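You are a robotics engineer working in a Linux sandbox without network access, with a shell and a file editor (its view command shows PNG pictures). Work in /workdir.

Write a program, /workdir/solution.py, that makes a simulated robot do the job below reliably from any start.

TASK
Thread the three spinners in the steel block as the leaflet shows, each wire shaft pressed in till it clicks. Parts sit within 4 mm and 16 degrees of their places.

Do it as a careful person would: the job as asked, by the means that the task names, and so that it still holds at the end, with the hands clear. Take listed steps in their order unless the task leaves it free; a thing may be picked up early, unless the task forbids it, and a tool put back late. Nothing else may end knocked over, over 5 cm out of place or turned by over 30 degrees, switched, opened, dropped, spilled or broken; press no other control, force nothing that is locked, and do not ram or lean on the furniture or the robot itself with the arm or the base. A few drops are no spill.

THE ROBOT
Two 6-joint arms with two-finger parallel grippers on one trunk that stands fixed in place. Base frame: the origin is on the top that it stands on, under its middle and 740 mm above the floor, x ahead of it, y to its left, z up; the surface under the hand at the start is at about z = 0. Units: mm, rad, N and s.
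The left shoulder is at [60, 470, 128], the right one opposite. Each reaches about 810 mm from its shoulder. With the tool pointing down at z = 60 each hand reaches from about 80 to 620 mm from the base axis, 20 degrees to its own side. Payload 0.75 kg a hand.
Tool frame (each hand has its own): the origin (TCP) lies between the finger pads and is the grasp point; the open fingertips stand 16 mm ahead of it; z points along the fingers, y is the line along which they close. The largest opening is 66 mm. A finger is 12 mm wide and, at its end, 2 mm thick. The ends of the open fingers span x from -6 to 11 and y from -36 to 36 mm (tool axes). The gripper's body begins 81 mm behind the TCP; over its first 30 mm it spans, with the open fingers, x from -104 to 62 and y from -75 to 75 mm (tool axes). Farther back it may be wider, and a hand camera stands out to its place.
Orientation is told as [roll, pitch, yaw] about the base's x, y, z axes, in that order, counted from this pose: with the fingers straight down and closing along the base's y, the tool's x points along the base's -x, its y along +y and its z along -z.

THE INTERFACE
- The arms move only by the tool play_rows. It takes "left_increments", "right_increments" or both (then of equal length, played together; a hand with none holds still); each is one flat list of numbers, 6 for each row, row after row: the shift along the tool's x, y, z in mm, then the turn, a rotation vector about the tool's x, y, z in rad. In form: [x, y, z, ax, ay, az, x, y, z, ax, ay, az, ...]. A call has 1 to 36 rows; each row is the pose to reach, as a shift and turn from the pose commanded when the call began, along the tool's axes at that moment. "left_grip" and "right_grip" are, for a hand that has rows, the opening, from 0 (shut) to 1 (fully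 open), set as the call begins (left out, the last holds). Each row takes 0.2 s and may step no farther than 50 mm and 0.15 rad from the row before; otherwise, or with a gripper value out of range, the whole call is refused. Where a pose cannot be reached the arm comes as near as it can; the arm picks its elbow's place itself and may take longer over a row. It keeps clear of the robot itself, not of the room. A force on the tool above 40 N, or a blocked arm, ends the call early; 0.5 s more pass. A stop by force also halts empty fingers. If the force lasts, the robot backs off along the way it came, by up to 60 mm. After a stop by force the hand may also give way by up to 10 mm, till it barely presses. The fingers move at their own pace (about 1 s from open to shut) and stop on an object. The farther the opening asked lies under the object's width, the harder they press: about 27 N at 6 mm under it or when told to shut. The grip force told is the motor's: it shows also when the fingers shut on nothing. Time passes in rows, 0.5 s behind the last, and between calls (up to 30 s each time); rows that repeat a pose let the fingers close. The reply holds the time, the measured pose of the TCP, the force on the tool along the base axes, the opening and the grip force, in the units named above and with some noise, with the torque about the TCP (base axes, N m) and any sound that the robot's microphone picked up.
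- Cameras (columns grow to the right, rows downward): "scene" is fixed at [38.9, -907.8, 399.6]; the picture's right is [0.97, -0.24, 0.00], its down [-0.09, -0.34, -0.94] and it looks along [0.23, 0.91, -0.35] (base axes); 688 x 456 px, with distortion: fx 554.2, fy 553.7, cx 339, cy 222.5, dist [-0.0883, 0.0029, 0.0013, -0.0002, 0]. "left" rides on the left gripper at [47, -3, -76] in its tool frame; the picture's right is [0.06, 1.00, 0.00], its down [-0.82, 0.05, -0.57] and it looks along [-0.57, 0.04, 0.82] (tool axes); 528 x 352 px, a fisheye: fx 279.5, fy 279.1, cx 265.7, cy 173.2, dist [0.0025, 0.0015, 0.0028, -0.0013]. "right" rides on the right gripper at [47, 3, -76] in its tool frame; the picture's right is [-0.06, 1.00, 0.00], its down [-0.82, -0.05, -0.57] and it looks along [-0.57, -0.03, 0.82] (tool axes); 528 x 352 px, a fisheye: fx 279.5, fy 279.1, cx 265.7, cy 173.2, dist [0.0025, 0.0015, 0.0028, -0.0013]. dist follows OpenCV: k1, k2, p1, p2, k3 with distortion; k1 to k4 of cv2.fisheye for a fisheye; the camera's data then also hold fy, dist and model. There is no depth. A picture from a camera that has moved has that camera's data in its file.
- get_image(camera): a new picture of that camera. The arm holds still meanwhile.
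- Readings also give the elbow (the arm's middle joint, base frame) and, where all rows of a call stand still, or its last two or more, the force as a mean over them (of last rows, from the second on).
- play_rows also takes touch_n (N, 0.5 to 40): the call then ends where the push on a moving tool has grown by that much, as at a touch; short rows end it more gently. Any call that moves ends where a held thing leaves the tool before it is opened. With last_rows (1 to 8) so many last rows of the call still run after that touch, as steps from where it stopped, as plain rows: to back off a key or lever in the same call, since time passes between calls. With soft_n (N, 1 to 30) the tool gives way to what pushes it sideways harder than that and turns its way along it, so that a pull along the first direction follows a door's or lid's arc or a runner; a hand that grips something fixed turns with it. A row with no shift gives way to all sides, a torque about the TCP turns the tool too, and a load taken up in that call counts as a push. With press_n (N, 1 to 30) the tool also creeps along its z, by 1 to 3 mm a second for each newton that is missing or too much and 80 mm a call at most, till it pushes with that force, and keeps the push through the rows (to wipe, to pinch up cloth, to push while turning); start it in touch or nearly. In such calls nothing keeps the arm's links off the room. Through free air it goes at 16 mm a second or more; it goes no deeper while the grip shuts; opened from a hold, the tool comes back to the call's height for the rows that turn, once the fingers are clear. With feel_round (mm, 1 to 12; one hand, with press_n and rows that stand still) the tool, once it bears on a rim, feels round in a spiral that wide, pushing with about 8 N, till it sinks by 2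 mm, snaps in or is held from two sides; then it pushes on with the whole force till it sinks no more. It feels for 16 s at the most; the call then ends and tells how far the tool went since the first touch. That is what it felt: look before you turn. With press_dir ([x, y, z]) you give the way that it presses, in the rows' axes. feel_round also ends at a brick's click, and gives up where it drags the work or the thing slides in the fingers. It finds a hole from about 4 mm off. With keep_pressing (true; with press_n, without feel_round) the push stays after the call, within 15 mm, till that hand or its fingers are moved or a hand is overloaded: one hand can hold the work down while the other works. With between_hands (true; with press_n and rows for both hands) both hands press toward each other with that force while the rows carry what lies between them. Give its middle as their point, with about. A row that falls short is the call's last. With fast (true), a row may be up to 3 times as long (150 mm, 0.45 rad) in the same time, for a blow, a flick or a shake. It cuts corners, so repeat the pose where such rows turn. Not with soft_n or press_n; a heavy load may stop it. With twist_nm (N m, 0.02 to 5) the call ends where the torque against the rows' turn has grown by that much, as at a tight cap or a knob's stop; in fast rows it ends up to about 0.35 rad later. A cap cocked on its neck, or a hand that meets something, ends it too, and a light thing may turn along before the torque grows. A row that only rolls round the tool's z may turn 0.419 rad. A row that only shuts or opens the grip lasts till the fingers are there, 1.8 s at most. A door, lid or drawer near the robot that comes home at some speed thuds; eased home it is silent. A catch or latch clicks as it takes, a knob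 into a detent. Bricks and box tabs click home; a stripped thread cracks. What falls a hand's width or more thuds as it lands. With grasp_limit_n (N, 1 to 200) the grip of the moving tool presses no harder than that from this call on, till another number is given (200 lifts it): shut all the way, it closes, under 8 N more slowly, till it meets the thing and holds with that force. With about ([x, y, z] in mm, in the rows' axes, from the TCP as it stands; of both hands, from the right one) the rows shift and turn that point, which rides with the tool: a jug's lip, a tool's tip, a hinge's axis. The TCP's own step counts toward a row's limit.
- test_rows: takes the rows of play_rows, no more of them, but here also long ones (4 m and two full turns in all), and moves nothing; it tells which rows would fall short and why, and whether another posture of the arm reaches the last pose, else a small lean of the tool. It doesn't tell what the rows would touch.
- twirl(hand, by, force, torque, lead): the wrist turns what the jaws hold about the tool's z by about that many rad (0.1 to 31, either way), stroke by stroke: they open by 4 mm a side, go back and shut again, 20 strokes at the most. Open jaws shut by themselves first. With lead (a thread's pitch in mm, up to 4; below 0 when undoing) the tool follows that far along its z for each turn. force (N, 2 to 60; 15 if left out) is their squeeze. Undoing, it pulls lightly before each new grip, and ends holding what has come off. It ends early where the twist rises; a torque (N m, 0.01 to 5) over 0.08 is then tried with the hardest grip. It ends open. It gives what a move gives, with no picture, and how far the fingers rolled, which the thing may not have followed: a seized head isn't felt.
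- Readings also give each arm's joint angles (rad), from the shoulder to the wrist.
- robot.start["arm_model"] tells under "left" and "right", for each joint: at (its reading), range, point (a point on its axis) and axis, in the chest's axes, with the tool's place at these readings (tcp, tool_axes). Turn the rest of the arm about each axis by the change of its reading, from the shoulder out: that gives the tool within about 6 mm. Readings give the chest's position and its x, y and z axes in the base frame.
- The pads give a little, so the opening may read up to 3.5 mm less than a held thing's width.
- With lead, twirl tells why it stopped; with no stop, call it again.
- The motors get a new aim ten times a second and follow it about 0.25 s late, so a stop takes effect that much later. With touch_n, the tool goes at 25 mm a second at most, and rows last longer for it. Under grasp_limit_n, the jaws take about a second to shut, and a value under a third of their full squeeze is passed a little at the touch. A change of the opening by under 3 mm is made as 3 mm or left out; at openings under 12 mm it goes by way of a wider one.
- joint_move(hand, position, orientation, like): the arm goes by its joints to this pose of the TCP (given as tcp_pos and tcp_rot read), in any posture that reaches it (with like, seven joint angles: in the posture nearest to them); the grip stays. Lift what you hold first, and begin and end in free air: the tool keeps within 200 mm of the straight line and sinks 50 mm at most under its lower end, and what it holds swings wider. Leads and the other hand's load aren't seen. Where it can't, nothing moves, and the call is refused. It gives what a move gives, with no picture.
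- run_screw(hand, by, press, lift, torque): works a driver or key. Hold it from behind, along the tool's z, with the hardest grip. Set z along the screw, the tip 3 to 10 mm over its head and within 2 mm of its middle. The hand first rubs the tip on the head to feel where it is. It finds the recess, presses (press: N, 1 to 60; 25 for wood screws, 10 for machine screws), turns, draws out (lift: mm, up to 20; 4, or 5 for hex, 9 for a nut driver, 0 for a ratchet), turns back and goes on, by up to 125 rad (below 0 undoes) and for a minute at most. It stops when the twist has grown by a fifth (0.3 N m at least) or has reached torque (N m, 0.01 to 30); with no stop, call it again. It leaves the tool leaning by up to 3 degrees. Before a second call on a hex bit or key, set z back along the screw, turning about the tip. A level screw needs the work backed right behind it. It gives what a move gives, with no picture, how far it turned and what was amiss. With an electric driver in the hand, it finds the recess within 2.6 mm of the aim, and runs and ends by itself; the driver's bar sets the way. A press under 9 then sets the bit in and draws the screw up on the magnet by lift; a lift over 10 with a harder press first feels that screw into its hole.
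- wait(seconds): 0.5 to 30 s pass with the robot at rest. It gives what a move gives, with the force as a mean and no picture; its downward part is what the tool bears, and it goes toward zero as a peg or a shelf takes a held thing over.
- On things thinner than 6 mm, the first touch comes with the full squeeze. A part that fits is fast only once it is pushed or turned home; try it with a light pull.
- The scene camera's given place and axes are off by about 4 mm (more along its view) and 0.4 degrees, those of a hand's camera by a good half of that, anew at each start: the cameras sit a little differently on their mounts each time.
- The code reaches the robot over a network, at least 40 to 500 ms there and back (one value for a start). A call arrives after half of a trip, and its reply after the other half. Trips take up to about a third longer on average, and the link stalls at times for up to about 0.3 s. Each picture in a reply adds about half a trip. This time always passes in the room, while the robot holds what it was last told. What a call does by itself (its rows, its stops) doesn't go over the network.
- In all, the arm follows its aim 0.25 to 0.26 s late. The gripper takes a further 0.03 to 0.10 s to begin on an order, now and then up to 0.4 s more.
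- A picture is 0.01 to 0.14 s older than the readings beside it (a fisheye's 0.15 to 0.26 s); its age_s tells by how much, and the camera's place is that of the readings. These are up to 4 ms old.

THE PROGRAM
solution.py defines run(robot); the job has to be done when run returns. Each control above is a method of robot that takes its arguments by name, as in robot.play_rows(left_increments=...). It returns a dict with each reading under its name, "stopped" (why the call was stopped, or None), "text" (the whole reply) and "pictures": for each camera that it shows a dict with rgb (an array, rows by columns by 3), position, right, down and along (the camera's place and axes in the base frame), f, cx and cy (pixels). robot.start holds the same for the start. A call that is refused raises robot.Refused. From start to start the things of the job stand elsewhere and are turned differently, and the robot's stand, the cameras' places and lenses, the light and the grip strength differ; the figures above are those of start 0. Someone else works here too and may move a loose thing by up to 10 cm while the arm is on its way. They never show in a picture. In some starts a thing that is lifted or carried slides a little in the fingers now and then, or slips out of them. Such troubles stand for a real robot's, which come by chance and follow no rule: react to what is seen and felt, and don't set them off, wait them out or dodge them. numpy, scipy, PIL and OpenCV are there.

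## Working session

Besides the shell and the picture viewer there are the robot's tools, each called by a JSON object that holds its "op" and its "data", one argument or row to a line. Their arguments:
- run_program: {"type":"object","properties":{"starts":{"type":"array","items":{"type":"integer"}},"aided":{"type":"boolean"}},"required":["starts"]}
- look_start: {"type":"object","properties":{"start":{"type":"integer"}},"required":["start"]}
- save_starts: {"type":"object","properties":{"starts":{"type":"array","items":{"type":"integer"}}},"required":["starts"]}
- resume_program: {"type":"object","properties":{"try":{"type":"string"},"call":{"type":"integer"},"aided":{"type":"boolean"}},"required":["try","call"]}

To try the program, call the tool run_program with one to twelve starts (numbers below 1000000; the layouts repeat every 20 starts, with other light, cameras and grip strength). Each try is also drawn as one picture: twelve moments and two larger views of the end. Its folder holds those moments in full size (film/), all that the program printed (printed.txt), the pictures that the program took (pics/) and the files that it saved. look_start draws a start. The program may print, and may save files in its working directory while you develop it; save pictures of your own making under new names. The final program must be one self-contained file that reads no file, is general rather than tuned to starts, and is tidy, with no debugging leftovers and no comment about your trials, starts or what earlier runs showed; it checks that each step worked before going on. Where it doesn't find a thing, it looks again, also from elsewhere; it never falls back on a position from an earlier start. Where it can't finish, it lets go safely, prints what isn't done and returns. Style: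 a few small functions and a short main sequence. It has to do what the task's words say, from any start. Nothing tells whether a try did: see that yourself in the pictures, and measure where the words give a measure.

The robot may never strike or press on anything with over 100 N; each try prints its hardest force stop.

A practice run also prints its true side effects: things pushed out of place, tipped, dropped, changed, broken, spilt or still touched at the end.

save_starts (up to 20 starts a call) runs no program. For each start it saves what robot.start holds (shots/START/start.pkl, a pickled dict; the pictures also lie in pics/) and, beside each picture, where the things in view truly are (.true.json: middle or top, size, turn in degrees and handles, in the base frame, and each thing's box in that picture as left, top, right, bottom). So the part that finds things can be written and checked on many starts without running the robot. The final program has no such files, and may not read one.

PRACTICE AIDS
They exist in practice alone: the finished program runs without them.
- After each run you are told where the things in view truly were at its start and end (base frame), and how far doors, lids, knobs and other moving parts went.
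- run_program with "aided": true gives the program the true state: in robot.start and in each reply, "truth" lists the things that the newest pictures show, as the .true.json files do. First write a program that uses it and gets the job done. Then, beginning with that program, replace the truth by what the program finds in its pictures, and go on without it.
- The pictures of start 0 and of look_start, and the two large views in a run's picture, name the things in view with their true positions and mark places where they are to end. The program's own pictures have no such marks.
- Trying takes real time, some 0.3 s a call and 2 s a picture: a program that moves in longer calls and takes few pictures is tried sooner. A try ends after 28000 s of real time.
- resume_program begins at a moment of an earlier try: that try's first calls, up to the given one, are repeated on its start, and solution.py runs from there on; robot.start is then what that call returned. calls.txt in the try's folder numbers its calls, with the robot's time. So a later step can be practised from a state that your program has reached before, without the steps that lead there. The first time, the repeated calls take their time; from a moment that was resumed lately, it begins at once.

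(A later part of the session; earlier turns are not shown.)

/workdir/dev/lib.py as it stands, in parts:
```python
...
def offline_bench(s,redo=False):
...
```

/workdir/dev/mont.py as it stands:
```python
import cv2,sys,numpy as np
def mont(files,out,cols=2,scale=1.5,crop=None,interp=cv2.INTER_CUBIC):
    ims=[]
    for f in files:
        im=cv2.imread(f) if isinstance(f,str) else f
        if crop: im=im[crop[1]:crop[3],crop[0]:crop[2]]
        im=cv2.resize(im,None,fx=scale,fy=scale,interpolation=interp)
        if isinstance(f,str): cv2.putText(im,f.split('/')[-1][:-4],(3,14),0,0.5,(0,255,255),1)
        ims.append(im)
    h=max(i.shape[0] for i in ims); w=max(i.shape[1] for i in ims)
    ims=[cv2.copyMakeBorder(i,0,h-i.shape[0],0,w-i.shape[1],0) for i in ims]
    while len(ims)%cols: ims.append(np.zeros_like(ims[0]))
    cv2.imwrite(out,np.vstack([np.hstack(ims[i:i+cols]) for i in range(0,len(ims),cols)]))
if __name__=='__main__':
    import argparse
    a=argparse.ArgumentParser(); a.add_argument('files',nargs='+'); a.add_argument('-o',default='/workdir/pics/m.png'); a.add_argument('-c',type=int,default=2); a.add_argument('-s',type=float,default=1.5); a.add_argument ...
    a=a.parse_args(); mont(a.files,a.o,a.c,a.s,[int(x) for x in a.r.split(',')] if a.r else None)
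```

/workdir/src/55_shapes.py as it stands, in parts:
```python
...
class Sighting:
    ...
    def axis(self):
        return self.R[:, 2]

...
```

```bash
cd /workdir; cat src/70_picking.py src/72_threading.py
```

```text
# ---------------------------------------------------------------- picking up and laying down

CLOSE_BLURS = (8, 6, 4, 3, 2, 1.5, 1, 1)
BACK_OFF = 26.0


def sharpen(thing, views):
    """Updates a thing's pose from close pictures."""
    shape, standing = thing.shape, thing.axis[2] > 0.98
    swivel = 0.2 if not standing else 0.06 if shape.kind == 'skirt' else 0.003
    if standing and shape.kind != 'skirt':
        thing.R = upright(thing, 0).R
    seen = best_fit([thing], views, shift=6.0, swivel=swivel, blurs=CLOSE_BLURS)
    if seen.score < 0.25:
        guesses = [Sighting(shape, thing.p + shift, thing.R) for shift in grid((-7, 0, 7), (-7, 0, 7), 0)]
        seen = best_fit(guesses + [identify(shape, thing.middle, views)], views, shift=6.0, swivel=swivel, blurs=CLOSE_BLURS)
    note('  sharpen', shape, 'score %.2f match %.2f' % (seen.score, seen.match), 'moved', seen.middle - thing.middle, 'turned %.1f' % np.degrees(np.linalg.norm(rotvec(seen.R @ thing.R.T))), 'tilt %.1f' % np.degrees(np.arccos(min(seen.axis[2], 1))), 'low %.1f' % seen.at(shape.points)[:, 2].min(), fits=[(seen, views)])  #D
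    if seen.score < shape.least_score:
        raise Stopped(f'the {shape} is not where it was')
    thing.p, thing.R = seen.p, seen.R


def sight_held(hand, views):
    """Updates the pose of the thing in the fingers. One camera hardly sees it swing, so that takes clear evidence."""
    held, site, views = hand.held.anchor, hand.held.site, [view.in_hand() for view in views]
    if hand.opening < 0.3 * site.width:
        raise Stopped(f'the {held.shape} has left the fingers')
    up, pads = unit(hand.pose[1][2] * [1, 0, 1]), held.at(site.middle)
    options = dict(axes=np.c_[np.cross([0, 1, 0], up), [0, 1, 0], up], pivot=site.middle)
    seen = best_fit([held], views, shift=(0.35, 0.4, 1.2), swivel=(0.03, 0.003, 0.1), blurs=CLOSE_BLURS[2:], **options)
    guesses = [Sighting(held.shape, pads + R @ (held.p - pads) - drop * up, R @ held.R)
               for R in about(1, np.radians((-50, -25, 0, 25, 50))) for drop in (0, 4)]
    other = best_fit(guesses, views, shift=(1.0, 0.6, 3.0), swivel=(0.04, 0.3, 0.1), blurs=CLOSE_BLURS, **options)
    note('   loose score %.2f match %.2f' % (other.score, other.match), 'moved', (other.at(site.middle) - pads) @ options['axes'], 'turned', np.degrees(rotvec(other.R @ held.R.T)) @ options['axes'], 'TAKEN' * int(other.score > 1.3 * seen.score + 0.04))  #D
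    if other.score > 1.3 * seen.score + 0.04:
        seen = other  #D
        hand.held = Held(other, site)
    else:
        hand.held = Held(seen, site, held)
    note('  held score %.2f match %.2f' % (seen.score, seen.match), 'moved', (seen.at(site.middle) - pads) @ options['axes'], 'turned', np.degrees(rotvec(seen.R @ held.R.T)) @ options['axes'], 'y %.2f' % seen.at(site.middle)[1], 'lean %.0f' % np.degrees(np.arctan2(-seen.axis[0], -seen.axis[2])), 'op', hand.opening, fits=[(seen, views)])  #D


def close_on(bench, grasp):
    """Goes to a planned grasp and shuts the fingers on the thing."""
    hand, back = grasp.hand, -grasp.R[:, 2]
    bench.room(hand).travel(hand.arm.inverse(grasp.p + BACK_OFF * back, grasp.R))
    hand.home_in(grasp.p, grasp.R, back, (17, 9, 4, 0), 0.9)
    hand.grip(0, 6, grasp_limit_n=grasp.site.force)
    note('  shut', hand.opening, 'off', (hand.pose[0] - grasp.p) @ grasp.R, np.degrees(rotvec(grasp.R.T @ hand.pose[1])))  #D
    if not -4 - 0.15 * grasp.site.width < hand.opening - grasp.site.width < 2:
        hand.grip(grasp.opening, 4)
        hand.line(grasp.p + BACK_OFF * back, grasp.R)
        raise Stopped(f'the fingers missed the {grasp.thing.shape}')
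    held = Held(grasp.thing.in_frame(*hand.pose), grasp.site)
    note('  in hand y %.1f' % held.at(grasp.site.middle)[1], fits=[(held, [])])  #D
    held.p[1] -= held.at(grasp.site.middle)[1]
    return held


def look_and_plan(bench, grasp, onward):
    """Looks at a thing from beside its grasp and plans the grasp anew."""
    hand, thing, views = grasp.hand, grasp.thing, []
    for _ in range(3):
        hand.grip(grasp.opening, 3)
        room = bench.room(hand)
        views += room.pictures_from(viewpoints_beside(room, few(thing.balls), grasp.p - grasp.R @ (10, 0, 32), grasp.R))
        sharpen(thing, views)
        before, grasp = grasp, plan_grasp(bench, hand, thing, onward, near=grasp.R)
        if grasp is None:
            raise Stopped(f'no way to grasp the {thing.shape}')
        note('  replanned', grasp)  #D
        if np.linalg.norm(rotvec(grasp.R @ before.R.T)) < 0.4:
            break
    if grasp.opening != before.opening:
        hand.grip(grasp.opening, 4)
    return grasp


def pick_up(bench, grasp, onward):
    """Takes a loose thing and lifts it off whatever it is on."""
    grasp = look_and_plan(bench, grasp, onward)
    hand, thing = grasp.hand, grasp.thing
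    hand.held = close_on(bench, grasp)
    bench.loose.remove(thing)
    balls = bench.room(hand).balls
    through = balls[np.linalg.norm(balls[:, :2] - thing.p[:2], axis=1) < 5]
    lift = max((through[:, 2] + through[:, 3]).max(initial=0) - thing.p[2] + 14, 32)
    hand.line(hand.pose[0] + lift * UP, grasp.R, step=7)
    sight_held(hand, [hand.look()])


def resting_places(bench, hand):
    """Poses over the bare table for the held thing, the likely best first: in free room, its top toward the shoulder."""
    held, shape, room, arm = hand.held, hand.held.shape, bench.room(hand), hand.arm
    spots = grid(np.arange(150, 480, 30), np.arange(-480, 481, 30), 8)
    free = np.min([room.to_balls(spots, room.balls)] + [slab.gap(spots) for slab in room.slabs], 0)
    way = (arm.shoulder - spots)[:, :2]
    cost = np.where(free > 35, short_of(free, 70, 20) + ((np.linalg.norm(way, axis=1) - 390) / 80) ** 2, np.inf)
    tilts = np.radians([tilt for tilt, _ in RESTS[shape.kind]])
    k, swerve, tilt, askew, fall = grid(np.argsort(cost)[:14], np.arange(-9, 9) * np.pi / 9, tilts, (0, -0.3, 0.3), (1.5, 5)).T
    k = k.astype(int)
    axes = about(2, np.arctan2(way[k, 1], way[k, 0]) + swerve + np.pi * (tilt < 0)) @ about(1, tilt + askew)
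    feet = spots[k] - apply(axes, shape.middle)
    feet[:, 2] = fall - (axes[:, 2] @ shape.points.T).min(1)
    q = arm.inverse(*held.tool_pose(feet, axes))
    total = cost[k] + room_cost(room, q, held.site.width + 8, -1.0) + arm.strain(q)
    total += (tilt != 0) * (1 + 2 * swerve ** 2) + 1.5 * fall + 30 * abs(askew)
    return [Sighting(shape, feet[j], axes[j]) for j in np.argsort(total)[:12:2] if np.isfinite(total[j])]


def lay_down(bench, hand, rate=None):
    """Puts the held thing on the bare table; rate gives the cost of going on from a place."""
    held, places = hand.held, resting_places(bench, hand)
    if not places:
        raise Stopped(f'no place to lay the {held.shape} down')
    place = min(places, key=rate) if rate else places[0]
    p, R = held.tool_pose(place.p, place.R)
    note('  lay down', place.p, 'tilt %.0f' % np.degrees(np.arccos(place.axis[2])))  #D
    bench.room(hand).travel(hand.arm.inverse(p + 25 * UP, R))
    for above in (12, 5, 0):
        hand.line(p + above * UP, R, step=4, learn=above > 0)
    bench.loose.append(held.from_frame(*hand.pose))
    let_go(hand, p - BACK_OFF * R[:, 2])


def let_go(hand, away):
    """Opens the fingers and draws the TCP back to this point."""
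    held, hand.held = hand.held, None
    hand.grip(held.site.width + 10, 4)
    hand.line(away, step=7)


def park(bench, hand):
    bench.room(hand).travel(parked(hand))


def best_grasp(bench, things, onward):
    """The best grasp of any of these things, with the nearer hand if that does well; onward gives a hand's rating."""
    best = None
    for hand in sorted(bench.hands, key=lambda h: min(np.linalg.norm(t.p - h.arm.shoulder) for t in things)):
        if best is None or best.cost > 5:
            for thing in things:
                best = plan_grasp(bench, hand, thing, onward(hand), limit=best.cost if best else 25) or best
    return best


def fetch(bench, colour, shape):
    """Gets a thing into a hand in a way that lets it be threaded; one that lies awkwardly is laid elsewhere first."""
    def onward(hand):
        return threading_cost(bench, hand, colour)

    def rate(place):
        grasp = best_grasp(bench, [place], onward)
        return grasp.cost if grasp else np.inf

    for worst in (7.0, 11.0, 25.0):
        things = [thing for thing in bench.loose if thing.shape is shape]
        things = [thing for thing in things if np.linalg.norm((thing.p - bench.hole(colour))[:2]) < 5] or things
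        if not things:
            raise Stopped(f'no {shape} in sight')
        grasp = best_grasp(bench, things, onward)
        note(' plan', grasp)  #D
        shift = None if grasp and grasp.cost < worst else best_grasp(bench, things, lambda hand: lambda held: 0.0)
        if shift and not (grasp and grasp.cost < shift.cost + 2):
            note(' shift', shift)  #D
            pick_up(bench, shift, lambda held: 0.0)
            lay_down(bench, shift.hand, rate)
            park(bench, shift.hand)
        elif grasp:
            pick_up(bench, grasp, onward(grasp.hand))
            return grasp.hand
        else:
            break
    raise Stopped(f'no way to grasp the {shape}')


# ---------------------------------------------------------------- threading

JOINT_STIFFNESS = np.array([60.0, 200, 400, 20, 135, 10]) * 1e3
# Where to try, ahead of and beside the place that the pictures give; each round begins with new pictures.
SEARCH = [[(0, 0), (-1.4, 0), (1.4, 0)], [(0, 0), (-2.7, 0), (2.7, 0)], [(0.7, 1.5), (-0.7, -1.5), (-4, 0), (4, 0)],
          [(0, 0), (-1.4, 1.3), (1.4, -1.3), (-2.7, -1), (2.7, 1)]]


def plan_descent(bench, hand, colour):
    """The held thing's axes on the way down at this station, and how far above its seat to let go."""
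    cost, heading, above = best_descent(bench, bench.room(hand), colour, hand.held)
    note('  descent cost %.1f heading %.0f above %.0f' % (cost, np.degrees(heading_error(bench, heading)), above))  #D
    if np.isinf(cost):
        raise Stopped(f'no way to bring the {hand.held.shape} down as it is held')
    return about(2, heading), above


def find_hole(bench, colour, views):
    guess = Sighting(Shape('hole', colour, marks(colour, STATIONS[colour])), bench.block.p, bench.block.R)
    seen = fit(guess, views, (3.0, 3.0, 0.7), (1e-3, 1e-3, 0.02), CLOSE_BLURS)
    note('  target match %.2f' % seen.match, 'moved', seen.middle - guess.middle, 'spread', seen.spread[:3], fits=[(seen, views)])  #D
    if seen.match < 0.2 or seen.spread[:2].max() > 1.0:
        raise Stopped(f'the {colour} hole is not where it was')
    bench.block = upright(Sighting(BLOCK, seen.p, seen.R), seen.p[2])


def find_tip(bench, colour, views, bare):
    shift, count = find_line(views, bare[0], bare[-1], 2.2 if len(bench.stacks[colour]) == 1 else 1.5)
    note('  target match %.2f' % (count / 10), 'moved', shift, fits=[(Sighting(Shape('tip', colour, [Piece(bare[[0, -1]], 'steel', 30)]), shift, np.eye(3)), views)])  #D
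    if not count:
        raise Stopped(f'the {colour} wire is not where it was')
    for thing in bench.stacks[colour]:
        thing.p = thing.p + shift


def take_aim(bench, hand, colour, axes):
    """Looks at the station from two sides, and updates its place and that of the thing in the fingers."""
    room, shape, entry = bench.room(hand), hand.held.shape, entry_of(bench, colour)
    p, R = hand.held.tool_pose(entry + (12 - min(MOUTH[shape.kind], 0)) * UP, axes)
    bare = min(entry[2] - seat_of(bench, colour)[2] - 2, 50)
    points = entry + (lathe((4.8, 0))[::6] if shape is WIRE else np.linspace(-bare * UP, 0, 6))
    views = room.pictures_from(viewpoints_beside(room, points, p, R))
    sight_held(hand, views)
    views = [view.without(hand.held) for view in views]
    if shape is WIRE:
        find_hole(bench, colour, views)
    else:
        find_tip(bench, colour, views, points)


def is_caught(hand):
    """Feels whether the held thing is kept from moving sideways, as by a wire that runs through it."""
    (p, R), ends = hand.pose, []
    for side in (5, -5):
        hand.line(p + side * R[:, 1], R, step=2.5, learn=False, hold=2)
        ends.append((hand.pose[0] - p) @ R[:, 1])
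    hand.line(p + np.mean(ends) * R[:, 1], R, step=2.5, learn=False, hold=2)
    note('   apart', np.r_[ends[0] - ends[1], np.mean(ends)], hand.pose[0] - p)  #D
    return ends[0] - ends[1] < 4.6


def enter(hand, mouth, axes):
    """Lowers the mouth of the held thing through this point; tells whether it went in, and rises again if not."""
    p, R = hand.held.tool_pose(mouth - MOUTH[hand.held.shape.kind] * UP, axes)
    hand.home_in(p + 2.5 * UP, R, UP, (8, 3.5, 0), 0.7)
    note('  hover', hand.pose[0] - p)  #D
    for depth in (2, 5.5, 9.5):
        hand.line(p - depth * UP, R, step=1.6, learn=False)
        note('   depth', depth, hand.pose[0] - p + depth * UP)  #D
        if hand.pose[0][2] > p[2] - depth + 4:
            break
    else:
        if hand.held.shape is WIRE or is_caught(hand):
            return True
    hand.line(p + 14 * UP, R, step=4, learn=False)
    return False


def search(bench, hand, colour):
    """Gets the held thing started on its wire, or a wire in its hole; tells how far above its seat to let go."""
    mouth = MOUTH[hand.held.shape.kind]
    for tries in SEARCH:
        take_aim(bench, hand, colour, plan_descent(bench, hand, colour)[0])
        (axes, above), anchor = plan_descent(bench, hand, colour), hand.held.anchor
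        p, R = hand.held.tool_pose(entry_of(bench, colour) + (max(18, 8 + mouth) - mouth) * UP, axes)
        bench.room(hand).travel(hand.arm.inverse(p, R))
        for ahead, aside in tries:
            if enter(hand, entry_of(bench, colour) + ahead * unit(np.cross(R[:, 1], UP)) + aside * R[:, 1], axes):
                return above
            sight_held(hand, [hand.look()])
            if hand.held.anchor is not anchor:
                break
        hand.line(p + 6 * UP, R, step=7)
    raise Stopped(f'the {hand.held.shape} does not go in')


def press_home(hand):
    """Pushes straight down, ever harder, till the wire clicks; the joints are loaded in step so that the hand stays put."""
    rest, (p, R), idle = hand.aim, hand.pose, hand.force
    per_newton, drift = -hand.arm.jacobian(hand.joints)[2] / JOINT_STIFFNESS, np.zeros(6)
    for push in range(4, 50, 3):
        aim = rest + push * per_newton + drift
        hand.send([(hand.aim + aim) / 2, aim, aim])
        note('   push', push, hand.pose[0] - p, np.degrees(rotvec(hand.pose[1] @ R.T)), 'F', hand.force - idle, 'raw %.0f' % np.linalg.norm(hand.force), hand.clicked)  #D
        if hand.clicked or np.linalg.norm(hand.force) > 35:
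            break
        drift += 0.8 * np.nan_to_num(hand.arm.inverse(np.r_[p[:2], hand.pose[0][2]], R) - hand.joints)
    hand.send(np.linspace(hand.aim, hand.q + hand.lag.mean(0), 4)[1:])


def put_on(bench, hand, colour):
    """Brings the held thing onto its wire, or a wire into its hole, lowers it to its seat and lets go."""
    shape, hand.clicked = hand.held.shape, False
    above = search(bench, hand, colour)
    start, R = hand.pose
    p = start + (seat_of(bench, colour)[2] + above - hand.held.from_frame(start, R).p[2]) * UP
    try:
        hand.line(p + 3 * UP if start[2] > p[2] + 6 else start, R, step=7, learn=False)
        hand.line(p, R, step=2, learn=False)
        note('  seated', hand.pose[0] - p, hand.opening)  #D
        if shape is WIRE:
            press_home(hand)
    finally:
        let_go(hand, hand.pose[0] - BACK_OFF * R[:, 2] if shape is WIRE else start + 28 * UP)


def on_station(bench, hand, colour, shape, seat):
    """Looks for a shape at a station, on this seat or anywhere above it."""
    views = []
    top = seat[2] if shape is WIRE else entry_of(bench, colour)[2] - MOUTH[shape.kind]
    headings = np.radians(np.arange(0, 360, 30 if shape.kind == 'blade' else 360)) - heading_error(bench, 0.0)
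    for heights in ([seat[2]], np.arange(seat[2], top + 6, 6)):
        room, spot = bench.room(hand), Sighting(shape, seat + (np.mean(heights) - seat[2]) * UP, about(2, headings[0]))
        room.balls = np.vstack([room.balls, rod(spot.p, np.r_[seat[:2], top + 5], 6)] + [Sighting(shape, seat, R).balls[::3] for R in about(2, headings)])
        p, R = hand.arm.forward(side_view(room, spot))[:2]
        for q in viewpoints_beside(room, few(spot.balls), p, R):
            clear = room.room_at(hand.joints[None], hand.opening)[0] > 10
            views += (room if clear else bench.room(hand)).pictures_from([q])
        guesses = [Sighting(shape, np.r_[seat[:2], z], R) for z in heights for R in about(2, headings)]
        rough = sorted((fit(g, views, (1, 1, 5), (0.05, 0.05, 0.3), (8, 5, 3, 1.5)) for g in guesses), key=lambda s: -s.match)
        seen = best_fit(rough[:4], views, shift=(1, 1, 5), swivel=(0.05, 0.05, 0.3), blurs=(3, 2, 1.5, 1, 1))
        note('  on station score %.2f match %.2f' % (seen.score, seen.match), 'off', seen.p - seat, 'tilt %.1f' % np.degrees(np.arccos(min(seen.axis[2], 1))), 'heading %.1f' % np.degrees(heading_error(bench, seen.heading)), fits=[(seen, views)])  #D
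        if seen.score > 1.5 * shape.least_score and np.linalg.norm((seen.p - seat)[:2]) < 4:
            return seen
    return None


# ---------------------------------------------------------------- turning the blades

HEADING_TOLERANCE = np.radians(6.0)


def best_arc(bench, room, thing, held):
    """The postures that turn a held blade about its wire toward its heading, as far as there is room, and what is left."""
    arm, error, arcs = room.hand.arm, heading_error(bench, thing.heading), []
    for angle in (-error, np.sign(error) * 2 * np.pi - error):
        turns = np.linspace(0, angle, int(abs(angle) / 0.09) + 2)
        p, R = held.tool_pose(thing.p, about(2, turns) @ thing.R)
        q, back = arm.inverse(p, R), arm.inverse(p - BACK_OFF * R[..., 2], R)
        free = arm.allows(q, 0.06) & arm.allows(back, 0.06) & (abs(np.diff(q, axis=0, prepend=q[:1])).max(1) < 0.4)
        count = free.cumprod().sum()
        cost = arm.strain(q[:count]) + np.maximum(*(room_cost(room, at[:count], held.site.width + 8, -1.0) for at in (q, back)))
        count = max((cost < 9).cumprod().sum(), 1)
        arcs.append((q[:count], abs(angle - turns[count - 1]) + 0.05 * abs(angle)))
        if count == len(turns):
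            break
    return min(arcs, key=lambda arc: arc[1])


def turn_blade(bench, colour, thing):
    """Grips a threaded blade, turns it toward the heading that the leaflet shows, lets go and looks at it."""
    def onward(hand):
        room = bench.room(hand, but=thing)
        return lambda held: 5 * best_arc(bench, room, thing, held)[1]

    grasp = best_grasp(bench, [thing], onward)
    note(' turn', grasp, 'by %.0f' % -np.degrees(heading_error(bench, thing.heading)))  #D
    if grasp is None:
        raise Stopped(f'no way to grasp the {thing.shape}')
    hand = grasp.hand
    grasp = look_and_plan(bench, grasp, onward(hand))
    hand.held = close_on(bench, grasp)
    try:
        hand.follow(best_arc(bench, bench.room(hand, but=thing), thing, hand.held)[0], learn=False)
        thing.R = hand.held.from_frame(*hand.pose).R
        note('  turned to %.0f' % np.degrees(heading_error(bench, thing.heading)))  #D
    finally:
        let_go(hand, hand.pose[0] - BACK_OFF * hand.pose[1][:, 2])
    sight_blade(bench, hand, colour, thing)


def sight_blade(bench, hand, colour, thing):
    seen = on_station(bench, hand, colour, thing.shape, seat_of(bench, colour, bench.stacks[colour].index(thing)))
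    if seen is None:
        raise Stopped(f'the {thing.shape} is not on the {colour} wire')
    thing.p, thing.R = seen.p, seen.R
    park(bench, hand)
```

```bash
cd /workdir; cat src/80_job.py; cat dev/devhook.py dev/m9.py dev/sub.py dev/t59.py
```

```text
# ---------------------------------------------------------------- the job

ATTEMPTS = 5


def get_ready(bench):
    """Surveys the table, calibrates both arms on its pictures and finds the things."""
    for hand in bench.hands:
        hand.sync()
    views = survey(bench.hands)
    spots, misfit = calibrate(bench.hands, views)
    for hand in bench.hands:
        hand.grey = table_grey([view for view in views if view.hand is hand])
    bench.leaflet = find_leaflet(spots)
    bench.take_stock(views)
    bench.level()
    note('ready: misfit %.2f' % misfit, len(spots), len(bench.loose))  #D


def get_clear(bench, hand):
    """Lifts a hand from wherever it has stopped, lays down what it still holds and parks it."""
    if hand.held is None or hand.opening < 0.3 * hand.held.site.width:
        hand.held = None
        hand.grip(max(hand.opening + 4, 16), 4)
    p, R = hand.pose
    path = hand.arm.inverse(p + np.arange(0, max(SURVEY_HEIGHT - p[2], 1), 10)[:, None] * UP, R)
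    path = path[hand.arm.allows(path, -0.02).cumprod() > 0]
    if len(path) > 1:
        hand.follow(path, learn=False)
    hand.sync()
    if hand.held:
        lay_down(bench, hand)
    park(bench, hand)


def start_afresh(bench):
    """Frees both hands and finds everything anew."""
    for hand in sorted(bench.hands, key=lambda h: h.pose[0][2]):
        get_clear(bench, hand)
    bench.take_stock(survey(bench.hands))


def with_retries(bench, action):
    """Does an action; after a mishap the table is surveyed again and the action is told so."""
    for attempt in range(ATTEMPTS):
        try:
            if attempt:
                start_afresh(bench)
            return action(attempt > 0)
        except Stopped as why:
            print('Trouble:', why)
            note('!!!!!', why, [f.name for f in traceback.extract_tb(why.__traceback__)[1:]])  #D
    raise Stopped(f'given up after {ATTEMPTS} attempts')


def nearer_hand(bench, colour):
    return min(bench.hands, key=lambda hand: np.linalg.norm(bench.hole(colour) - hand.arm.shoulder))


def is_seated(bench, hand, colour, shape):
    """Looks whether a thing has come to its seat and books it there; one that is short of it counts as loose."""
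    seat = seat_of(bench, colour)
    seen = on_station(bench, hand, colour, shape, seat)
    seated = seen and seen.p[2] < seat[2] + 3.5 and (shape is not WIRE or any(h.clicked for h in bench.hands))
    if seen:
        (bench.stacks[colour] if seated else bench.loose).append(upright(seen, seen.p[2]) if shape is WIRE else seen)
    park(bench, hand)
    return seated


def add_part(bench, colour, shape):
    """Threads one thing, or presses one wire in."""
    def attempt(again):
        if len(bench.stacks[colour]) > count:
            return
        if again and is_seated(bench, nearer_hand(bench, colour), colour, shape):
            return bench.take_stock(bench.views)
        hand = fetch(bench, colour, shape)
        put_on(bench, hand, colour)
        if not is_seated(bench, hand, colour, shape):
            raise Stopped(f'the {shape} has not come to its seat')

    count = len(bench.stacks[colour])
    for hand in bench.hands:
        hand.clicked = False
    with_retries(bench, attempt)


def align_blades(bench, colour, look_first=False):
    """Turns the blade on this wire, if there is one, till it points as the leaflet shows."""
    def attempt(again):
        if again or look_first:
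            sight_blade(bench, nearer_hand(bench, colour), colour, thing)
        for _ in range(6):
            if abs(heading_error(bench, thing.heading)) < HEADING_TOLERANCE * (2 if look_first else 1):
                return
            turn_blade(bench, colour, thing)
        raise Stopped(f'the {thing.shape} does not turn')

    for thing in bench.stacks[colour]:
        if thing.shape.kind == 'blade':
            with_retries(bench, attempt)


def thread_spinners(bench):
    for step in STEPS:
        for colour in sorted(step, key=lambda c: -np.linalg.norm(bench.hole(c) - bench.hands[0].arm.shoulder)):
            add_part(bench, colour, step[colour])
            if step[colour].kind == 'blade':
                align_blades(bench, colour)
    for colour in STATIONS:
        align_blades(bench, colour, look_first=True)


def give_up(bench, why):
    """Tells what is missing and gets the hands empty and out of the way."""
    print(f'Not finished: {why}.')
    for colour in STATIONS:
        print(f'Missing at the {colour} label:', ', '.join(map(str, bench.missing(colour))) or 'no part')
    for hand in bench.hands:
        try:
            if bench.block:
                get_clear(bench, hand)
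        except Stopped as trouble:
            print(f'The {hand.name} hand stays where it is: {trouble}.')


def run(robot):
    bench = Bench((Hand(robot, 'left'), Hand(robot, 'right')))
    try:
        get_ready(bench)
        thread_spinners(bench)
        print('The three spinners are threaded.')
    except Stopped as why:
        give_up(bench, why)
import pickle, time, traceback, os
np.set_printoptions(precision=1, suppress=True, linewidth=250, floatmode='fixed')
SHOTS, LOG, FITS, POINTS, NOW = [], [], [], [], [0.0, 0]
LOGFILE = open('log.txt', 'w')
def note(*words, fits=()):
    print('%5.0f' % NOW[0], *words, *['#%d' % (len(FITS) + k) for k in range(len(fits))], file=LOGFILE, flush=True)
    for seen, views in fits:
        FITS.append(dict(shape=seen.shape.kind + ' ' + seen.shape.colour, points=seen.shape.points, p=seen.p.copy(), R=seen.R.copy(), score=seen.score, views=[(v.number, v.p.copy(), v.R.copy(), v.tool_p.copy(), v.tool_R.copy()) for v in views], word=str(words[0])))
def grasp_text(g):
    held = g.thing.in_frame(g.p, g.R)
    return '%s %s at %s tilt %.0f cost %.1f w%.0f op%.0f lean %.0f slant %.0f pad %s' % (g.hand.name, g.thing.shape, g.thing.p, np.degrees(np.arccos(min(g.thing.axis[2], 1))), g.cost, g.site.width, g.opening, np.degrees(np.arctan2(-held.axis[0], -held.axis[2])), np.degrees(np.arccos(-g.R[2, 2])), held.at(g.site.touch.mean(0))[::2])
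Grasp.__str__ = grasp_text
_look = Hand.look
def _look2(self):
    v = _look(self); v.number = len(SHOTS); NOW[1] += 1
    SHOTS.append(dict(side=self.side, read=v.read, opening=v.opening, t=NOW[0]))
    return v
Hand.look = _look2
_read = Hand.read
def _logged(self, reply):
    _read(self, reply)
    if reply['t'] != NOW[0]: NOW[:] = reply['t'], NOW[1] + 1
    for line in reply.get('text', '').splitlines():
        if line.startswith(('heard', 'stopped')): note('   >>', line)
    LOG.append(dict(side=self.side, t=reply['t'], q=self.q.copy(), aim=getattr(self, 'going', self.q).copy(), F=np.r_[reply[self.name + '_force'], reply[self.name + '_moment']], lag=self.lag.copy(), op=self.opening, gf=reply[self.name + '_gripper_force']))
Hand.read = _logged
_init = Hand.__init__
def _init2(self, robot, name):
    robot.start.setdefault('pictures', {})
    if name not in robot.start['pictures']: robot.start['pictures'][name] = dict(f=279.5, fy=279.1, cx=265.7, cy=173.2, dist=[0.0025, 0.0015, 0.0028, -0.0013])
    _init(self, robot, name)
Hand.__init__ = _init2
SHAPES = {str(x): x for st in STEPS for x in st.values()}
SHAPES.update({str(BOARD): BOARD, str(BLOCK): BLOCK})
def state_of(b):
    f = lambda x: (str(x.shape), x.p.copy(), x.R.copy())
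    return dict(t=NOW[0], hands={h.side: dict(errors=h.errors, mounts=list(h.mounts), grey=h.grey, lag=h.lag.copy(), aim=h.aim.copy(), lens=h.lens.__dict__, arm=dict(h.arm.__dict__)) for h in b.hands},
                stacks={c: [f(x) for x in s] for c, s in b.stacks.items()}, loose=[f(x) for x in b.loose], boards={s: f(x) for s, x in b.boards.items()}, block=b.block and f(b.block), leaflet=b.leaflet and b.leaflet.__dict__)
def checkpoint(b): POINTS.append(state_of(b))
def dump(b): pickle.dump(dict(shots=SHOTS, log=LOG, fits=FITS, points=POINTS, last=state_of(b)), open('D.pkl', 'wb'))
def restore(b, S):
    g = lambda x: Sighting(SHAPES.get(x[0], BLOCK), x[1], x[2])
    for h in b.hands:
        d = dict(S['hands'][h.side]); h.lens.__dict__.update(d.pop('lens')); h.arm.__dict__.update(d.pop('arm')); h.__dict__.update(d); h.going = h.aim
    b.stacks = {c: [g(x) for x in s] for c, s in S['stacks'].items()}; b.loose = [g(x) for x in S['loose']]; b.boards = {s: g(x) for s, x in S['boards'].items()}; b.block = g(S['block'])
    b.leaflet = Slab(S['leaflet']['middle'], S['leaflet']['axes'], S['leaflet']['half'])
def resumed(robot, b):
    if robot.start['t'] < 5: return False
    S = min(pickle.load(open('/workdir/runs/%s/D.pkl' % open('/workdir/dev/resume.txt').read().strip(), 'rb'))['points'], key=lambda S: abs(S['t'] - robot.start['t']))
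    note('resumed', S['t'], robot.start['t']); restore(b, S); return True

_get_ready, _add_part, _align, _run, BENCH, TURNS = get_ready, add_part, align_blades, run, [], {}
def get_ready(bench):
    BENCH.append(bench)
    if not resumed(bench.hands[0].robot, bench): _get_ready(bench)
def add_part(bench, colour, shape):
    TURNS[colour] = TURNS.get(colour, 0) + 1
    if len(bench.stacks[colour]) < TURNS[colour]:
        checkpoint(bench); note('=====', colour, shape, 'cpu %.0f calls %d' % (time.process_time(), NOW[1])); _add_part(bench, colour, shape)
def align_blades(bench, colour, **k):
    checkpoint(bench); note('===== align', colour, k); _align(bench, colour, **k)
def run(robot):
    try: _run(robot)
    except Exception: note(traceback.format_exc()); print(traceback.format_exc()[-600:])
    finally: dump(BENCH[0])
def sub(fn,a,b,n=1):
    s=open('/workdir/src/'+fn).read(); assert s.count(a)==n,(fn,a,s.count(a)); open('/workdir/src/'+fn,'w').write(s.replace(a,b))
def fun(fn,name,text):
    """replace a top-level function"""
    import re
    s=open('/workdir/src/'+fn).read(); m=re.search(r'^def %s\(.*?(?=^\n\n\S|\Z)'%name,s,re.S|re.M); assert m,name
    open('/workdir/src/'+fn,'w').write(s[:m.start()]+text.lstrip('\n')+s[m.end():])
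"""survey check against truth"""
from lib import *
KIND={'brass bullet weight':'weight','spinner blade':'blade','spinner skirt':'skirt','spinner bead':'bead'}
for s in map(int,sys.argv[1:]):
    t=time.time(); b,D=offline_bench(s,redo=True); F=b.loose; bad=''
    for T in D['truth']:
        if T['name'] in KIND:
            d,f=min([(np.linalg.norm(f.middle[:2]-T['centre'][:2]),f) for f in F if f.shape.kind==KIND[T['name']]],key=lambda x:x[0]); tilt=np.degrees(np.arccos(f.axis[2]))
            if d>16 or (f.shape.kind!='bead' and abs(tilt-T.get('tilt',0))>10): bad+=' BAD %s d%.0f tilt %.0f/%s'%(f.shape,d,tilt,T.get('tilt'))
    print(s,'%.0fs'%(time.time()-t),len(F),bad,flush=True)
```

```bash
cd /workdir; cat dev/lib.py; diff src_032/62_finding.py src/62_finding.py; diff src_032/55_shapes.py src/55_shapes.py | head -120
```

```text
import sys,glob,pickle,json,time
for f in sorted(glob.glob('/workdir/src/[0-8]*.py')): exec(compile(open(f).read(),f,'exec'),globals())
np.set_printoptions(precision=2,suppress=True,linewidth=220,sign=' ')
sys.path.insert(0,'/workdir/dev')
from mont import mont
def virt(v,X,mm,px=300,up=UP,img=None):
    """virtual pinhole crop centred on X, mm wide at X"""
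    d=np.linalg.norm(X-v.p); z=(X-v.p)/d; x=np.cross(z,up)
    if np.linalg.norm(x)<0.15: x=v.R[:,0]-z*(v.R[:,0]@z)
    x=unit(x); y=np.cross(z,x)
    g=(np.arange(px)-(px-1)/2)*mm/px; G=X+g[None,:,None]*x+g[:,None,None]*y
    u=v.pixels(G).astype(np.float32)
    im=cv2.remap(v.rgb if img is None else img,u[...,0],u[...,1],cv2.INTER_CUBIC)[...,::-1].copy()
    def pr(P):
        r=np.asarray(P,float)-v.p; r=r*(d/(r@z))[...,None]+v.p-X
        return np.stack([r@x,r@y],-1)*px/mm+(px-1)/2
    return im,pr
def ortho(v,centre,mm,res,z,yaw=0):
    g=(np.arange(int(mm/res))-(int(mm/res)-1)/2)*res; R=about(2,yaw)
    G=np.r_[centre[:2],z]-g[:,None,None]*R[:,0]-g[None,:,None]*R[:,1]
    u=v.pixels(G).astype(np.float32); return cv2.remap(v.rgb,u[...,0],u[...,1],cv2.INTER_CUBIC)[...,::-1].copy()
class FakeHand:
    def __init__(s,side,pic): s.side=side; s.arm=Arm(side); s.as_read=Arm(side); s.lens=Lens(pic); s.errors=np.zeros(12); s.mounts=[]; s.name='right' if side>0 else 'left'
    def mount(s):
        m=np.mean(s.mounts,0); R=turn(m[3:]); return m[:3]+R@s.errors[6:9],R@turn(s.errors[9:])
def load_old(run,errors=None):
    P=pickle.load(open(run+'/D.pkl','rb'))[0]; H={}; V=[]
    for p in P:
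        s=1 if p['side']=='right' else -1
        h=H.setdefault(s,FakeHand(s,p['pic'])); h.q=p['q0']; h.opening=p['opening']
        h.mounts.append(np.r_[p['R'].T@(p['pic']['position']-p['p']),rotvec(p['R'].T@camera_axes(p['pic']))])
        v=View(h,p['pic']); v.tag=p['tag']; v.truth=p['truth']; V.append(v)
    if errors is not None:
        H[-1].errors,H[1].errors=np.array(errors[0]),np.array(errors[1])
    for v in V: v.locate()
    return V,H
PIC0=dict(f=279.5,fy=279.1,cx=265.7,cy=173.2,dist=[0.0025,0.0015,0.0028,-0.0013])
def load(run,relocate=True):
    D=pickle.load(open(f'/workdir/runs/{run}/D.pkl','rb')); H={}; V=[]
    for s in D['errors']: H[s]=FakeHand(s,PIC0); H[s].errors=D['errors'][s]; H[s].mounts=D['mounts'][s]; H[s].arm.__dict__.update(D.get('arms',{}).get(s,{}))
    for d in D['shots']:
        v=View.__new__(View); v.__dict__.update(d); v.hand=H[d['side']]; v.lens=v.hand.lens; v.even=v.clear=None
        if relocate: v.locate()
        V.append(v)
    for s in H:
        H[s].grey=D['grey'][s] if 'grey' in D else table_grey([v for v in V if v.hand.side==s and v.tag=='survey']) if V[0].tag=='survey' else np.array({-1:[111.,107,101],1:[122.,120,115]}[s])
    return V,H,D
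def draw(v,fs,X=None,mm=80,px=260,label=None):
    if not isinstance(fs,(list,tuple)): fs=[fs]
    im,pr=virt(v,fs[0].middle if X is None else X,mm,px,img=v.balanced())
    for f in fs:
        sp,nr,w=outline(f.shape,((v.p-f.p)@f.R)[None])
        for u,ww in zip(pr(f.at(sp[0])),w[0]):
            if ww>0 and abs(u).max()<5000: cv2.circle(im,(int(u[0]*16),int(u[1]*16)),12,(255,255,0),-1,cv2.LINE_AA,4)
    if label: cv2.putText(im,label,(2,11),0,0.4,(0,255,255),1)
    return im
def seeing(V,X,n=8,margin=3):
    c=[v for v in V if np.isinf(v.to_fingers(unit(X-v.p)[None],margin))[0] and (abs(v.pixels(X)-[264,176])<[250,162]).all()]
    return sorted(c,key=lambda v:np.linalg.norm(v.p-X))[:n]
def vray(v,X,mm,px,uv,up=UP):
    X=np.asarray(X,float); d=np.linalg.norm(X-v.p); z=(X-v.p)/d; x=np.cross(z,up)
    if np.linalg.norm(x)<0.15: x=v.R[:,0]-z*(v.R[:,0]@z)
    x=unit(x); y=np.cross(z,x); g=(np.array(uv,float)-(px-1)/2)*mm/px
    return unit(X+g[0]*x+g[1]*y-v.p)
def tri(L):
    o=np.array([v.p for v,r in L]); r=np.array([r for v,r in L]); X=crossing(o,r)
    return X,np.linalg.norm(np.cross(X-o,r),axis=1)
def offline_bench(s,redo=False):
    V,H,D=load('026_start%d'%s); hands=(H[-1],H[1]); b=Bench(hands); b.leaflet=find_leaflet(D['spots'])
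    fn='/workdir/dev/bench%d.pkl'%s
    if redo or not os.path.exists(fn):
        b.take_stock(V); pickle.dump(([(x.p,x.R) for x in (b.boards[-1],b.boards[1],b.block)],[(str(x.shape),x.p,x.R) for x in b.loose]),open(fn,'wb'))
    F,L=pickle.load(open(fn,'rb')); b.views=V; b.boards={-1:Sighting(BOARD,*F[0]),1:Sighting(BOARD,*F[1])}; b.block=Sighting(BLOCK,*F[2]); b.loose=[Sighting(SHAPES[n],p,R) for n,p,R in L]
    b.level()
    for h in hands: h.joints=parked(h); h.opening=66
    return b,D
import os
SHAPES={str(x):x for st in STEPS for x in st.values()}
def load2(run):
    D=pickle.load(open(f'/workdir/runs/{run}/D.pkl','rb')); files=[f for f in sorted(glob.glob(f'/workdir/runs/{run}/pics/*.png'),key=lambda f:int(os.path.basename(f).split('_')[0])) if not os.path.basename(f).startswith('000_')]
    files=files[len(files)-len(D['shots']):]; H={}
    for s,d in D['last']['hands'].items():
        h=H[s]=FakeHand(s,PIC0); h.errors,h.mounts,h.grey=d['errors'],d['mounts'],d['grey']; h.lens.__dict__.update(d['lens']); h.arm.__dict__.update(d['arm'])
    def view(n,pose=None):
        d=D['shots'][n]; v=View.__new__(View); v.__dict__.update(d); v.hand=H[d['side']]; v.lens=v.hand.lens; v.even=v.clear=None; v.rgb=cv2.imread(files[n])[...,::-1]; v.number=n; v.locate(); v.uncovered()
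        if pose: v.p,v.R,v.tool_p,v.tool_R=pose
        return v
    def fitted(k):
        f=D['fits'][k]; kind,colour=f['shape'].split()
        shape=Shape('hole',colour,marks(colour,STATIONS[colour])) if kind=='hole' else Shape('tip',colour,[Piece(f['points'],'steel',30)]) if kind=='tip' else SHAPES[colour+' '+kind]
        s=Sighting(shape,f['p'],f['R']); s.score=f['score']; return s,[view(v[0],v[1:]) for v in f['views']]
    D['view'],D['fitted'],D['H']=view,fitted,H
    return D
def bench_of(D,S=None,t=None):
    S=S or D['last']; H=D['H']; b=Bench((H[-1],H[1])); SH=dict(SHAPES); SH.update({str(BOARD):BOARD,str(BLOCK):BLOCK}); g=lambda x:Sighting(SH.get(x[0],BLOCK),x[1],x[2])
    b.stacks={c:[g(x) for x in s] for c,s in S['stacks'].items()}; b.loose=[g(x) for x in S['loose']]; b.boards={s:g(x) for s,x in S['boards'].items()}; b.block=g(S['block']); b.leaflet=Slab(**S['leaflet'])
    for s,h in H.items():
        l=[l for l in D['log'] if l['side']==s and l['t']<=(t or S['t'])+.01][-1]; h.joints=l['q']+h.errors[:6]; h.opening=l['op']; h.held=None; h.pose=h.arm.forward(h.joints)[:2]
    return b
def note(*a,**k): print(*a)
91,94c91,94
< def find_parts(views, shapes, likely, known):
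<     """The best sightings of these shapes (one for each entry), off the known things. likely rates a shape at a point."""
<     materials = sorted({shape.pieces[0].material for shape in shapes})
<     maps, found = {h: from_above(views, h, materials) for h in (8.0, 19.0, 28.0, 40.0)}, []
---
> def find_parts(bench, shapes, known):
>     """The best sightings of these shapes (one for each entry) in the last survey, off the known things."""
>     materials = sorted({shape.pieces[0].material for shape in shapes} | {'brass'})
>     maps, found = {h: from_above(bench.views, h, materials) for h in (8.0, 19.0, 28.0, 40.0)}, []
98a99,101
>     def showing(point):
>         return best_views(bench.views, point, walls=bench.walls())
> 
102,104c105,111
<         points = [p for p in points if likely(shape, p) and vacant(p) and len(best_views(views, p)) > 1]
<         tried = [identify(shape, p, best_views(views, p)) for p in points[:shapes.count(shape) + 3]]
<         for seen in sorted(tried, key=lambda s: -s.score * likely(shape, s.middle + 3 * UP)):
---
>         points = [p for p in points if bench.likely(shape, p) and vacant(p) and len(showing(p)) > 1]
>         tried = [identify(shape, p, showing(p)) for p in points[:shapes.count(shape) + 3 + len(bench.absent)]]
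>         for thing in bench.loose:
>             if thing.shape is shape and len(showing(thing.middle)) > 1:
>                 tried.append(best_fit([thing], showing(thing.middle), shift=2.0, swivel=0.03, blurs=(2, 1.5, 1, 1)))
>                 tried[-1].score *= 1.3
>         for seen in sorted(tried, key=lambda s: -s.score * bench.likely(shape, s.middle + 3 * UP)):
33c33
<     tables['silver'] = 0.3 * tables['grey'] + tables['white']
---
>     tables['silver'], tables['pearl'] = 0.3 * tables['grey'] + tables['white'], tables['white']
37a38,39
> # In the shade these are as grey as the room, and only a faint edge round a smooth inside tells them.
> PALE = ('silver', 'pearl')
93c95
<         self.least_score = 0.025 if colour == 'silver' else 0.07
---
>         self.sure_score = 0.36 if pieces[0].material in PALE else 0.17 if kind == 'wire' else 0.25
101,102c103,104
<     height = np.linspace(-6, 6, 11)
<     return Shape('bead', colour, [Piece(lathe(*zip(np.sqrt(6.6 ** 2 - height ** 2), height + 6)), colour, 32)] + holes(12))
---
>     height, material = np.linspace(-6, 6, 11), 'pearl' if colour == 'white' else colour
>     return Shape('bead', colour, [Piece(lathe(*zip(np.sqrt(6.6 ** 2 - height ** 2), height + 6)), material, 32)] + holes(12))
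176,179c178,181
<     edge = np.linalg.norm(change, axis=-1) / bright
<     own = belief(colours, piece.material, shade)
<     inside, outside = (own[..., :-8] + own[..., 2:-6]) / 2, (own[..., 8:] + own[..., 6:-2]) / 2
<     return edge ** 2 / (edge ** 2 + 0.15 ** 2) * (0.12 + 0.88 * inside) * (1 - 0.7 * outside)
---
>     edge, pale = np.linalg.norm(change, axis=-1) / bright, piece.material in PALE
>     own = belief(colours, 'steel' if pale else piece.material, shade)
>     inside, outside = (own[..., :-8] + own[..., 2:-6]) / 2, 0 if pale else (own[..., 8:] + own[..., 6:-2]) / 2
>     return edge ** 2 / (edge ** 2 + (0.08 if pale else 0.15) ** 2) * (0.12 + 0.88 * inside) * (1 - 0.7 * outside)
278a281,291
> def smoothness(seen, rims, views):
>     """The share of the spokes of a sighting's main piece along which the brightness changes only gently."""
>     middle, gentle = seen.shape.pieces[0].points.mean(0), []
>     for view, rim in zip(views, rims):
>         where = view.pixels(seen.at(middle + np.linspace(0.1, 0.8, 15)[:, None, None] * (rim - middle))).astype(np.float32)
>         steps = abs(np.diff(np.log(cv2.remap(view.balanced(), where, None, cv2.INTER_LINEAR).mean(-1) + 30), axis=0))
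>         clear = cv2.remap(view.uncovered(), where, None, cv2.INTER_NEAREST).all(0)
>         gentle.extend(np.exp(-(steps.max(0) / 0.09) ** 2)[clear])
>     return (np.sum(gentle) + 0.5) / (len(gentle) + 1)
> 
> 
287c300,303
<             filled.append(share_of(piece.material, inner, views, views[0].shade))
---
>             filled.append(share_of('steel' if piece.material in PALE else piece.material, inner, views, views[0].shade))
>     fill = np.prod(filled) ** (1 / len(filled))
>     if main.material in PALE:
>         return fill * smoothness(seen, spots[:, :main.spots], views)
289c305
<     return np.prod(filled) ** (1 / len(filled)) * (1 - round_it)
---
>     return fill * (1 - round_it)
332,333c348,349
< def best_views(views, point, count=7):
<     """The nearest pictures that show this point."""
---
> def best_views(views, point, count=7, walls=()):
>     """The nearest pictures that show this point, clear of the fingers and of some slabs."""
335,336c351,353
<         return (abs(view.pixels(point) - view.lens.centre) < [250, 162]).all() and np.isinf(
<             view.to_fingers(unit(point - view.p)[None], 2.0))[0]
---
>         way = unit(view.p - point)
>         return ((abs(view.pixels(point) - view.lens.centre) < [250, 162]).all() and np.isinf(view.to_fingers(-way[None], 2.0))[0]
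>                 and all(wall.gap(point + np.arange(8, 80, 4.0)[:, None] * way).min() > 0 for wall in walls))
348c365,395
<     return best_fit(sorted(rough, key=lambda s: -s.match)[:3], views, swivel=swivel, blurs=(2, 2, 1.5, 1, 1, 1))
---
>     tipped = abs(np.arccos(np.clip([[s.axis[2], R[2, 2]] for s, R in zip(rough, poses)], -1, 1)) @ [1, -1])
>     best = np.argsort([-s.match for s in rough] / (1 + (tipped / 0.7) ** 4))[:4]
>     return best_fit([rough[k] for k in best], views, swivel=swivel, blurs=(2, 2, 1.5, 1, 1, 1))
> 
> 
> def find_on_wire(shape, seat, heights, views):
>     """The best pose of a shape on the upright line through this seat, with its foot near one of these heights."""
>     options = dict(shift=(1, 1, 4), swivel=(0.05, 0.05, 0.01) if shape.kind != 'blade' else (0.025, 0.025, 0.2), pivot=6 * UP)
>     guesses = [Sighting(shape, np.r_[seat[:2], z], R) for z in heights
>                for R in about(2, np.radians(np.arange(0, 360, 20 if shape.kind == 'blade' else 360)))]
>     rough = sorted((fit(guess, views, blurs=(7, 5, 3, 2), **options) for guess in guesses), key=lambda s: -s.match)
>     return best_fit(rough[:10], views, blurs=(2, 1.5, 1, 1), **options)
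> 
> 
> def grain(view, points):
>     """The fine pattern of light and dark that a picture shows at a sheet of points; nil where it is covered."""
>     where = view.pixels(points).astype(np.float32)
>     clear = cv2.erode(cv2.remap(view.uncovered(), where, None, cv2.INTER_NEAREST), np.ones((3, 3))).astype(np.float32)
>     bright = np.log(cv2.remap(view.balanced(), where, None, cv2.INTER_LINEAR).mean(-1) + 10).astype(np.float32)
>     fine, coarse = (cv2.GaussianBlur(bright * clear, (0, 0), s) / (cv2.GaussianBlur(clear, (0, 0), s) + 1e-3) for s in (0.9, 3.5))
>     return np.tanh((fine - coarse) / 0.03) * clear
> 
> 
> def has_come_along(before, after, board, point):
>     """Whether the part of a board round this point has moved with the hand from one picture to the other."""
>     sheet = np.r_[point[:2], BOARD_TOP] + grid(np.arange(-75, 76, 1.5), np.arange(-75, 76, 1.5), 0).reshape(101, 101, 3)
>     first = grain(before, sheet) * (Slab(board.p, board.R, (114, 104, 50)).gap(sheet) < 0)
>     seconds = [grain(after, sheet + share * (after.tool_p - before.tool_p)) * (first != 0) for share in (0, 0.6, 0.8, 1)]
>     alike = [(first * second).sum() / np.sqrt((first ** 2 * (second != 0)).sum() * (second ** 2).sum() + 100) for second in seconds]
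>     note('  along', np.array(alike) * 100)  #D
>     return max(alike[1:]) > alike[0] + 0.05
```

```bash
cd /workdir/dev; export OPENBLAS_NUM_THREADS=1; cat > t60.py <<'E'
from lib import *
import itertools
_id=identify
def identify(shape,p,views):
    s=_id(shape,p,views)
    if shape.kind in ('bead','blade') and shape.colour in WANT: print('   ',shape,p,'->',s.middle,'score %.2f match %.2f'%(s.score,s.match),'tilt %.0f'%np.degrees(np.arccos(s.axis[2])),len(views))
    return s
import lib; lib.identify=identify
WANT=sys.argv[2].split(',')
b,D=offline_bench(int(sys.argv[1]),redo=True)
for T in D['truth']:
    if T['name'] in('spinner bead','spinner blade'): print(T['name'],T['centre'],T.get('tilt'))
for f in b.loose:
    if f.shape.kind in('bead','blade'): print(f.shape,f.middle,np.degrees(np.arccos(f.axis[2])).round())
E
python3 t60.py 0 white,purple; python3 t60.py 2 white
```

```text
    purple bead [ 240. -323.   28.] -> [ 241.43 -322.47   28.89] score 0.76 match 0.77 tilt 0 7
    purple bead [ 240.   40.   28.] -> [ 241.25   40.19   24.89] score 0.27 match 0.37 tilt 0 7
    purple bead [ 207.   37.   28.] -> [ 203.44   37.28   24.38] score 0.28 match 0.38 tilt 0 7
    purple bead [ 522.   40.   40.] -> [ 527.46   37.54   33.88] score 0.22 match 0.47 tilt 0 7
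    white bead [ 270. -410.   28.] -> [ 270.2  -410.76   30.79] score 0.70 match 0.78 tilt 0 6
    white bead [ 255. -368.   28.] -> [ 255.51 -367.22   30.94] score 0.65 match 0.75 tilt 0 6
    white bead [ 246.  211.   19.] -> [ 247.66  212.64   14.08] score 0.64 match 0.78 tilt 0 7
    white bead [ 207. -317.   19.] -> [ 206.6  -317.59   14.  ] score 0.67 match 0.78 tilt 0 5
    white bead [ 246.  286.   19.] -> [ 244.97  291.34   13.9 ] score 0.63 match 0.79 tilt 0 7
spinner bead [259.0, -414.0, 26.0] 0
spinner bead [231.0, -326.0, 26.0] 0
spinner blade [451.0, -315.0, 8.0] 120
spinner bead [288.0, -332.0, 26.0] 0
spinner bead [302.0, -376.0, 26.0] 0
spinner blade [382.0, -240.0, 17.0] 45
spinner bead [217.0, -282.0, 26.0] 0
spinner bead [274.0, -289.0, 26.0] 0
spinner blade [362.0, -445.0, 5.0] 45
spinner bead [245.0, -370.0, 26.0] 0
gold blade [ 389.04 -230.16   19.79] 50.0
gold blade [ 367.68 -443.3     7.11] 47.0
silver blade [ 464.72 -313.79    4.85] 118.0
black bead [ 283.41 -284.87   26.  ] 0.0
purple bead [ 241.41 -322.5    25.83] 0.0
red bead [ 227.   -278.83   25.89] 0.0
red bead [ 298.06 -328.64   26.33] 0.0
white bead [ 270.18 -410.79   27.65] 0.0
white bead [ 206.6  -317.61   10.93] 0.0
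yellow bead [ 312.59 -372.5    26.18] 0.0
    white bead [ 165. -347.   28.] -> [ 165.24 -348.26   28.47] score 0.57 match 0.74 tilt 0 6
    white bead [ 156. -302.   28.] -> [ 157.22 -302.52   27.67] score 0.64 match 0.72 tilt 0 7
    white bead [ 201.  268.   19.] -> [ 200.32  267.2    13.43] score 0.59 match 0.79 tilt 0 7
    white bead [ 201.  289.   19.] -> [ 200.26  287.6    17.7 ] score 0.54 match 0.77 tilt 0 6
    white bead [ 129. -317.   19.] -> [ 128.55 -323.18   12.07] score 0.64 match 0.74 tilt 0 5
spinner bead [168.0, -346.0, 26.0] 0
spinner bead [151.0, -255.0, 26.0] 0
spinner blade [334.0, -238.0, 9.0] 60
spinner bead [206.0, -268.0, 26.0] 0
spinner bead [215.0, -314.0, 26.0] 0
spinner blade [341.0, -295.0, 9.0] 60
spinner bead [143.0, -210.0, 26.0] 0
spinner bead [198.0, -223.0, 26.0] 0
spinner blade [302.0, -108.0, 5.0] 45
gold blade [ 301.09 -118.31    7.32] 48.0
gold blade [ 336.44 -303.6    13.97] 64.0
silver blade [ 327.75 -242.88   14.28] 63.0
black bead [ 196.74 -225.39   25.85] 0.0
purple bead [ 149.52 -256.73   25.44] 0.0
red bead [ 204.58 -270.61   25.83] 0.0
red bead [ 141.66 -211.76   26.07] 0.0
white bead [ 128.52 -323.19   10.58] 0.0
white bead [ 157.14 -302.56   26.29] 0.0
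yellow bead [ 212.26 -315.88   26.09] 0.0
```

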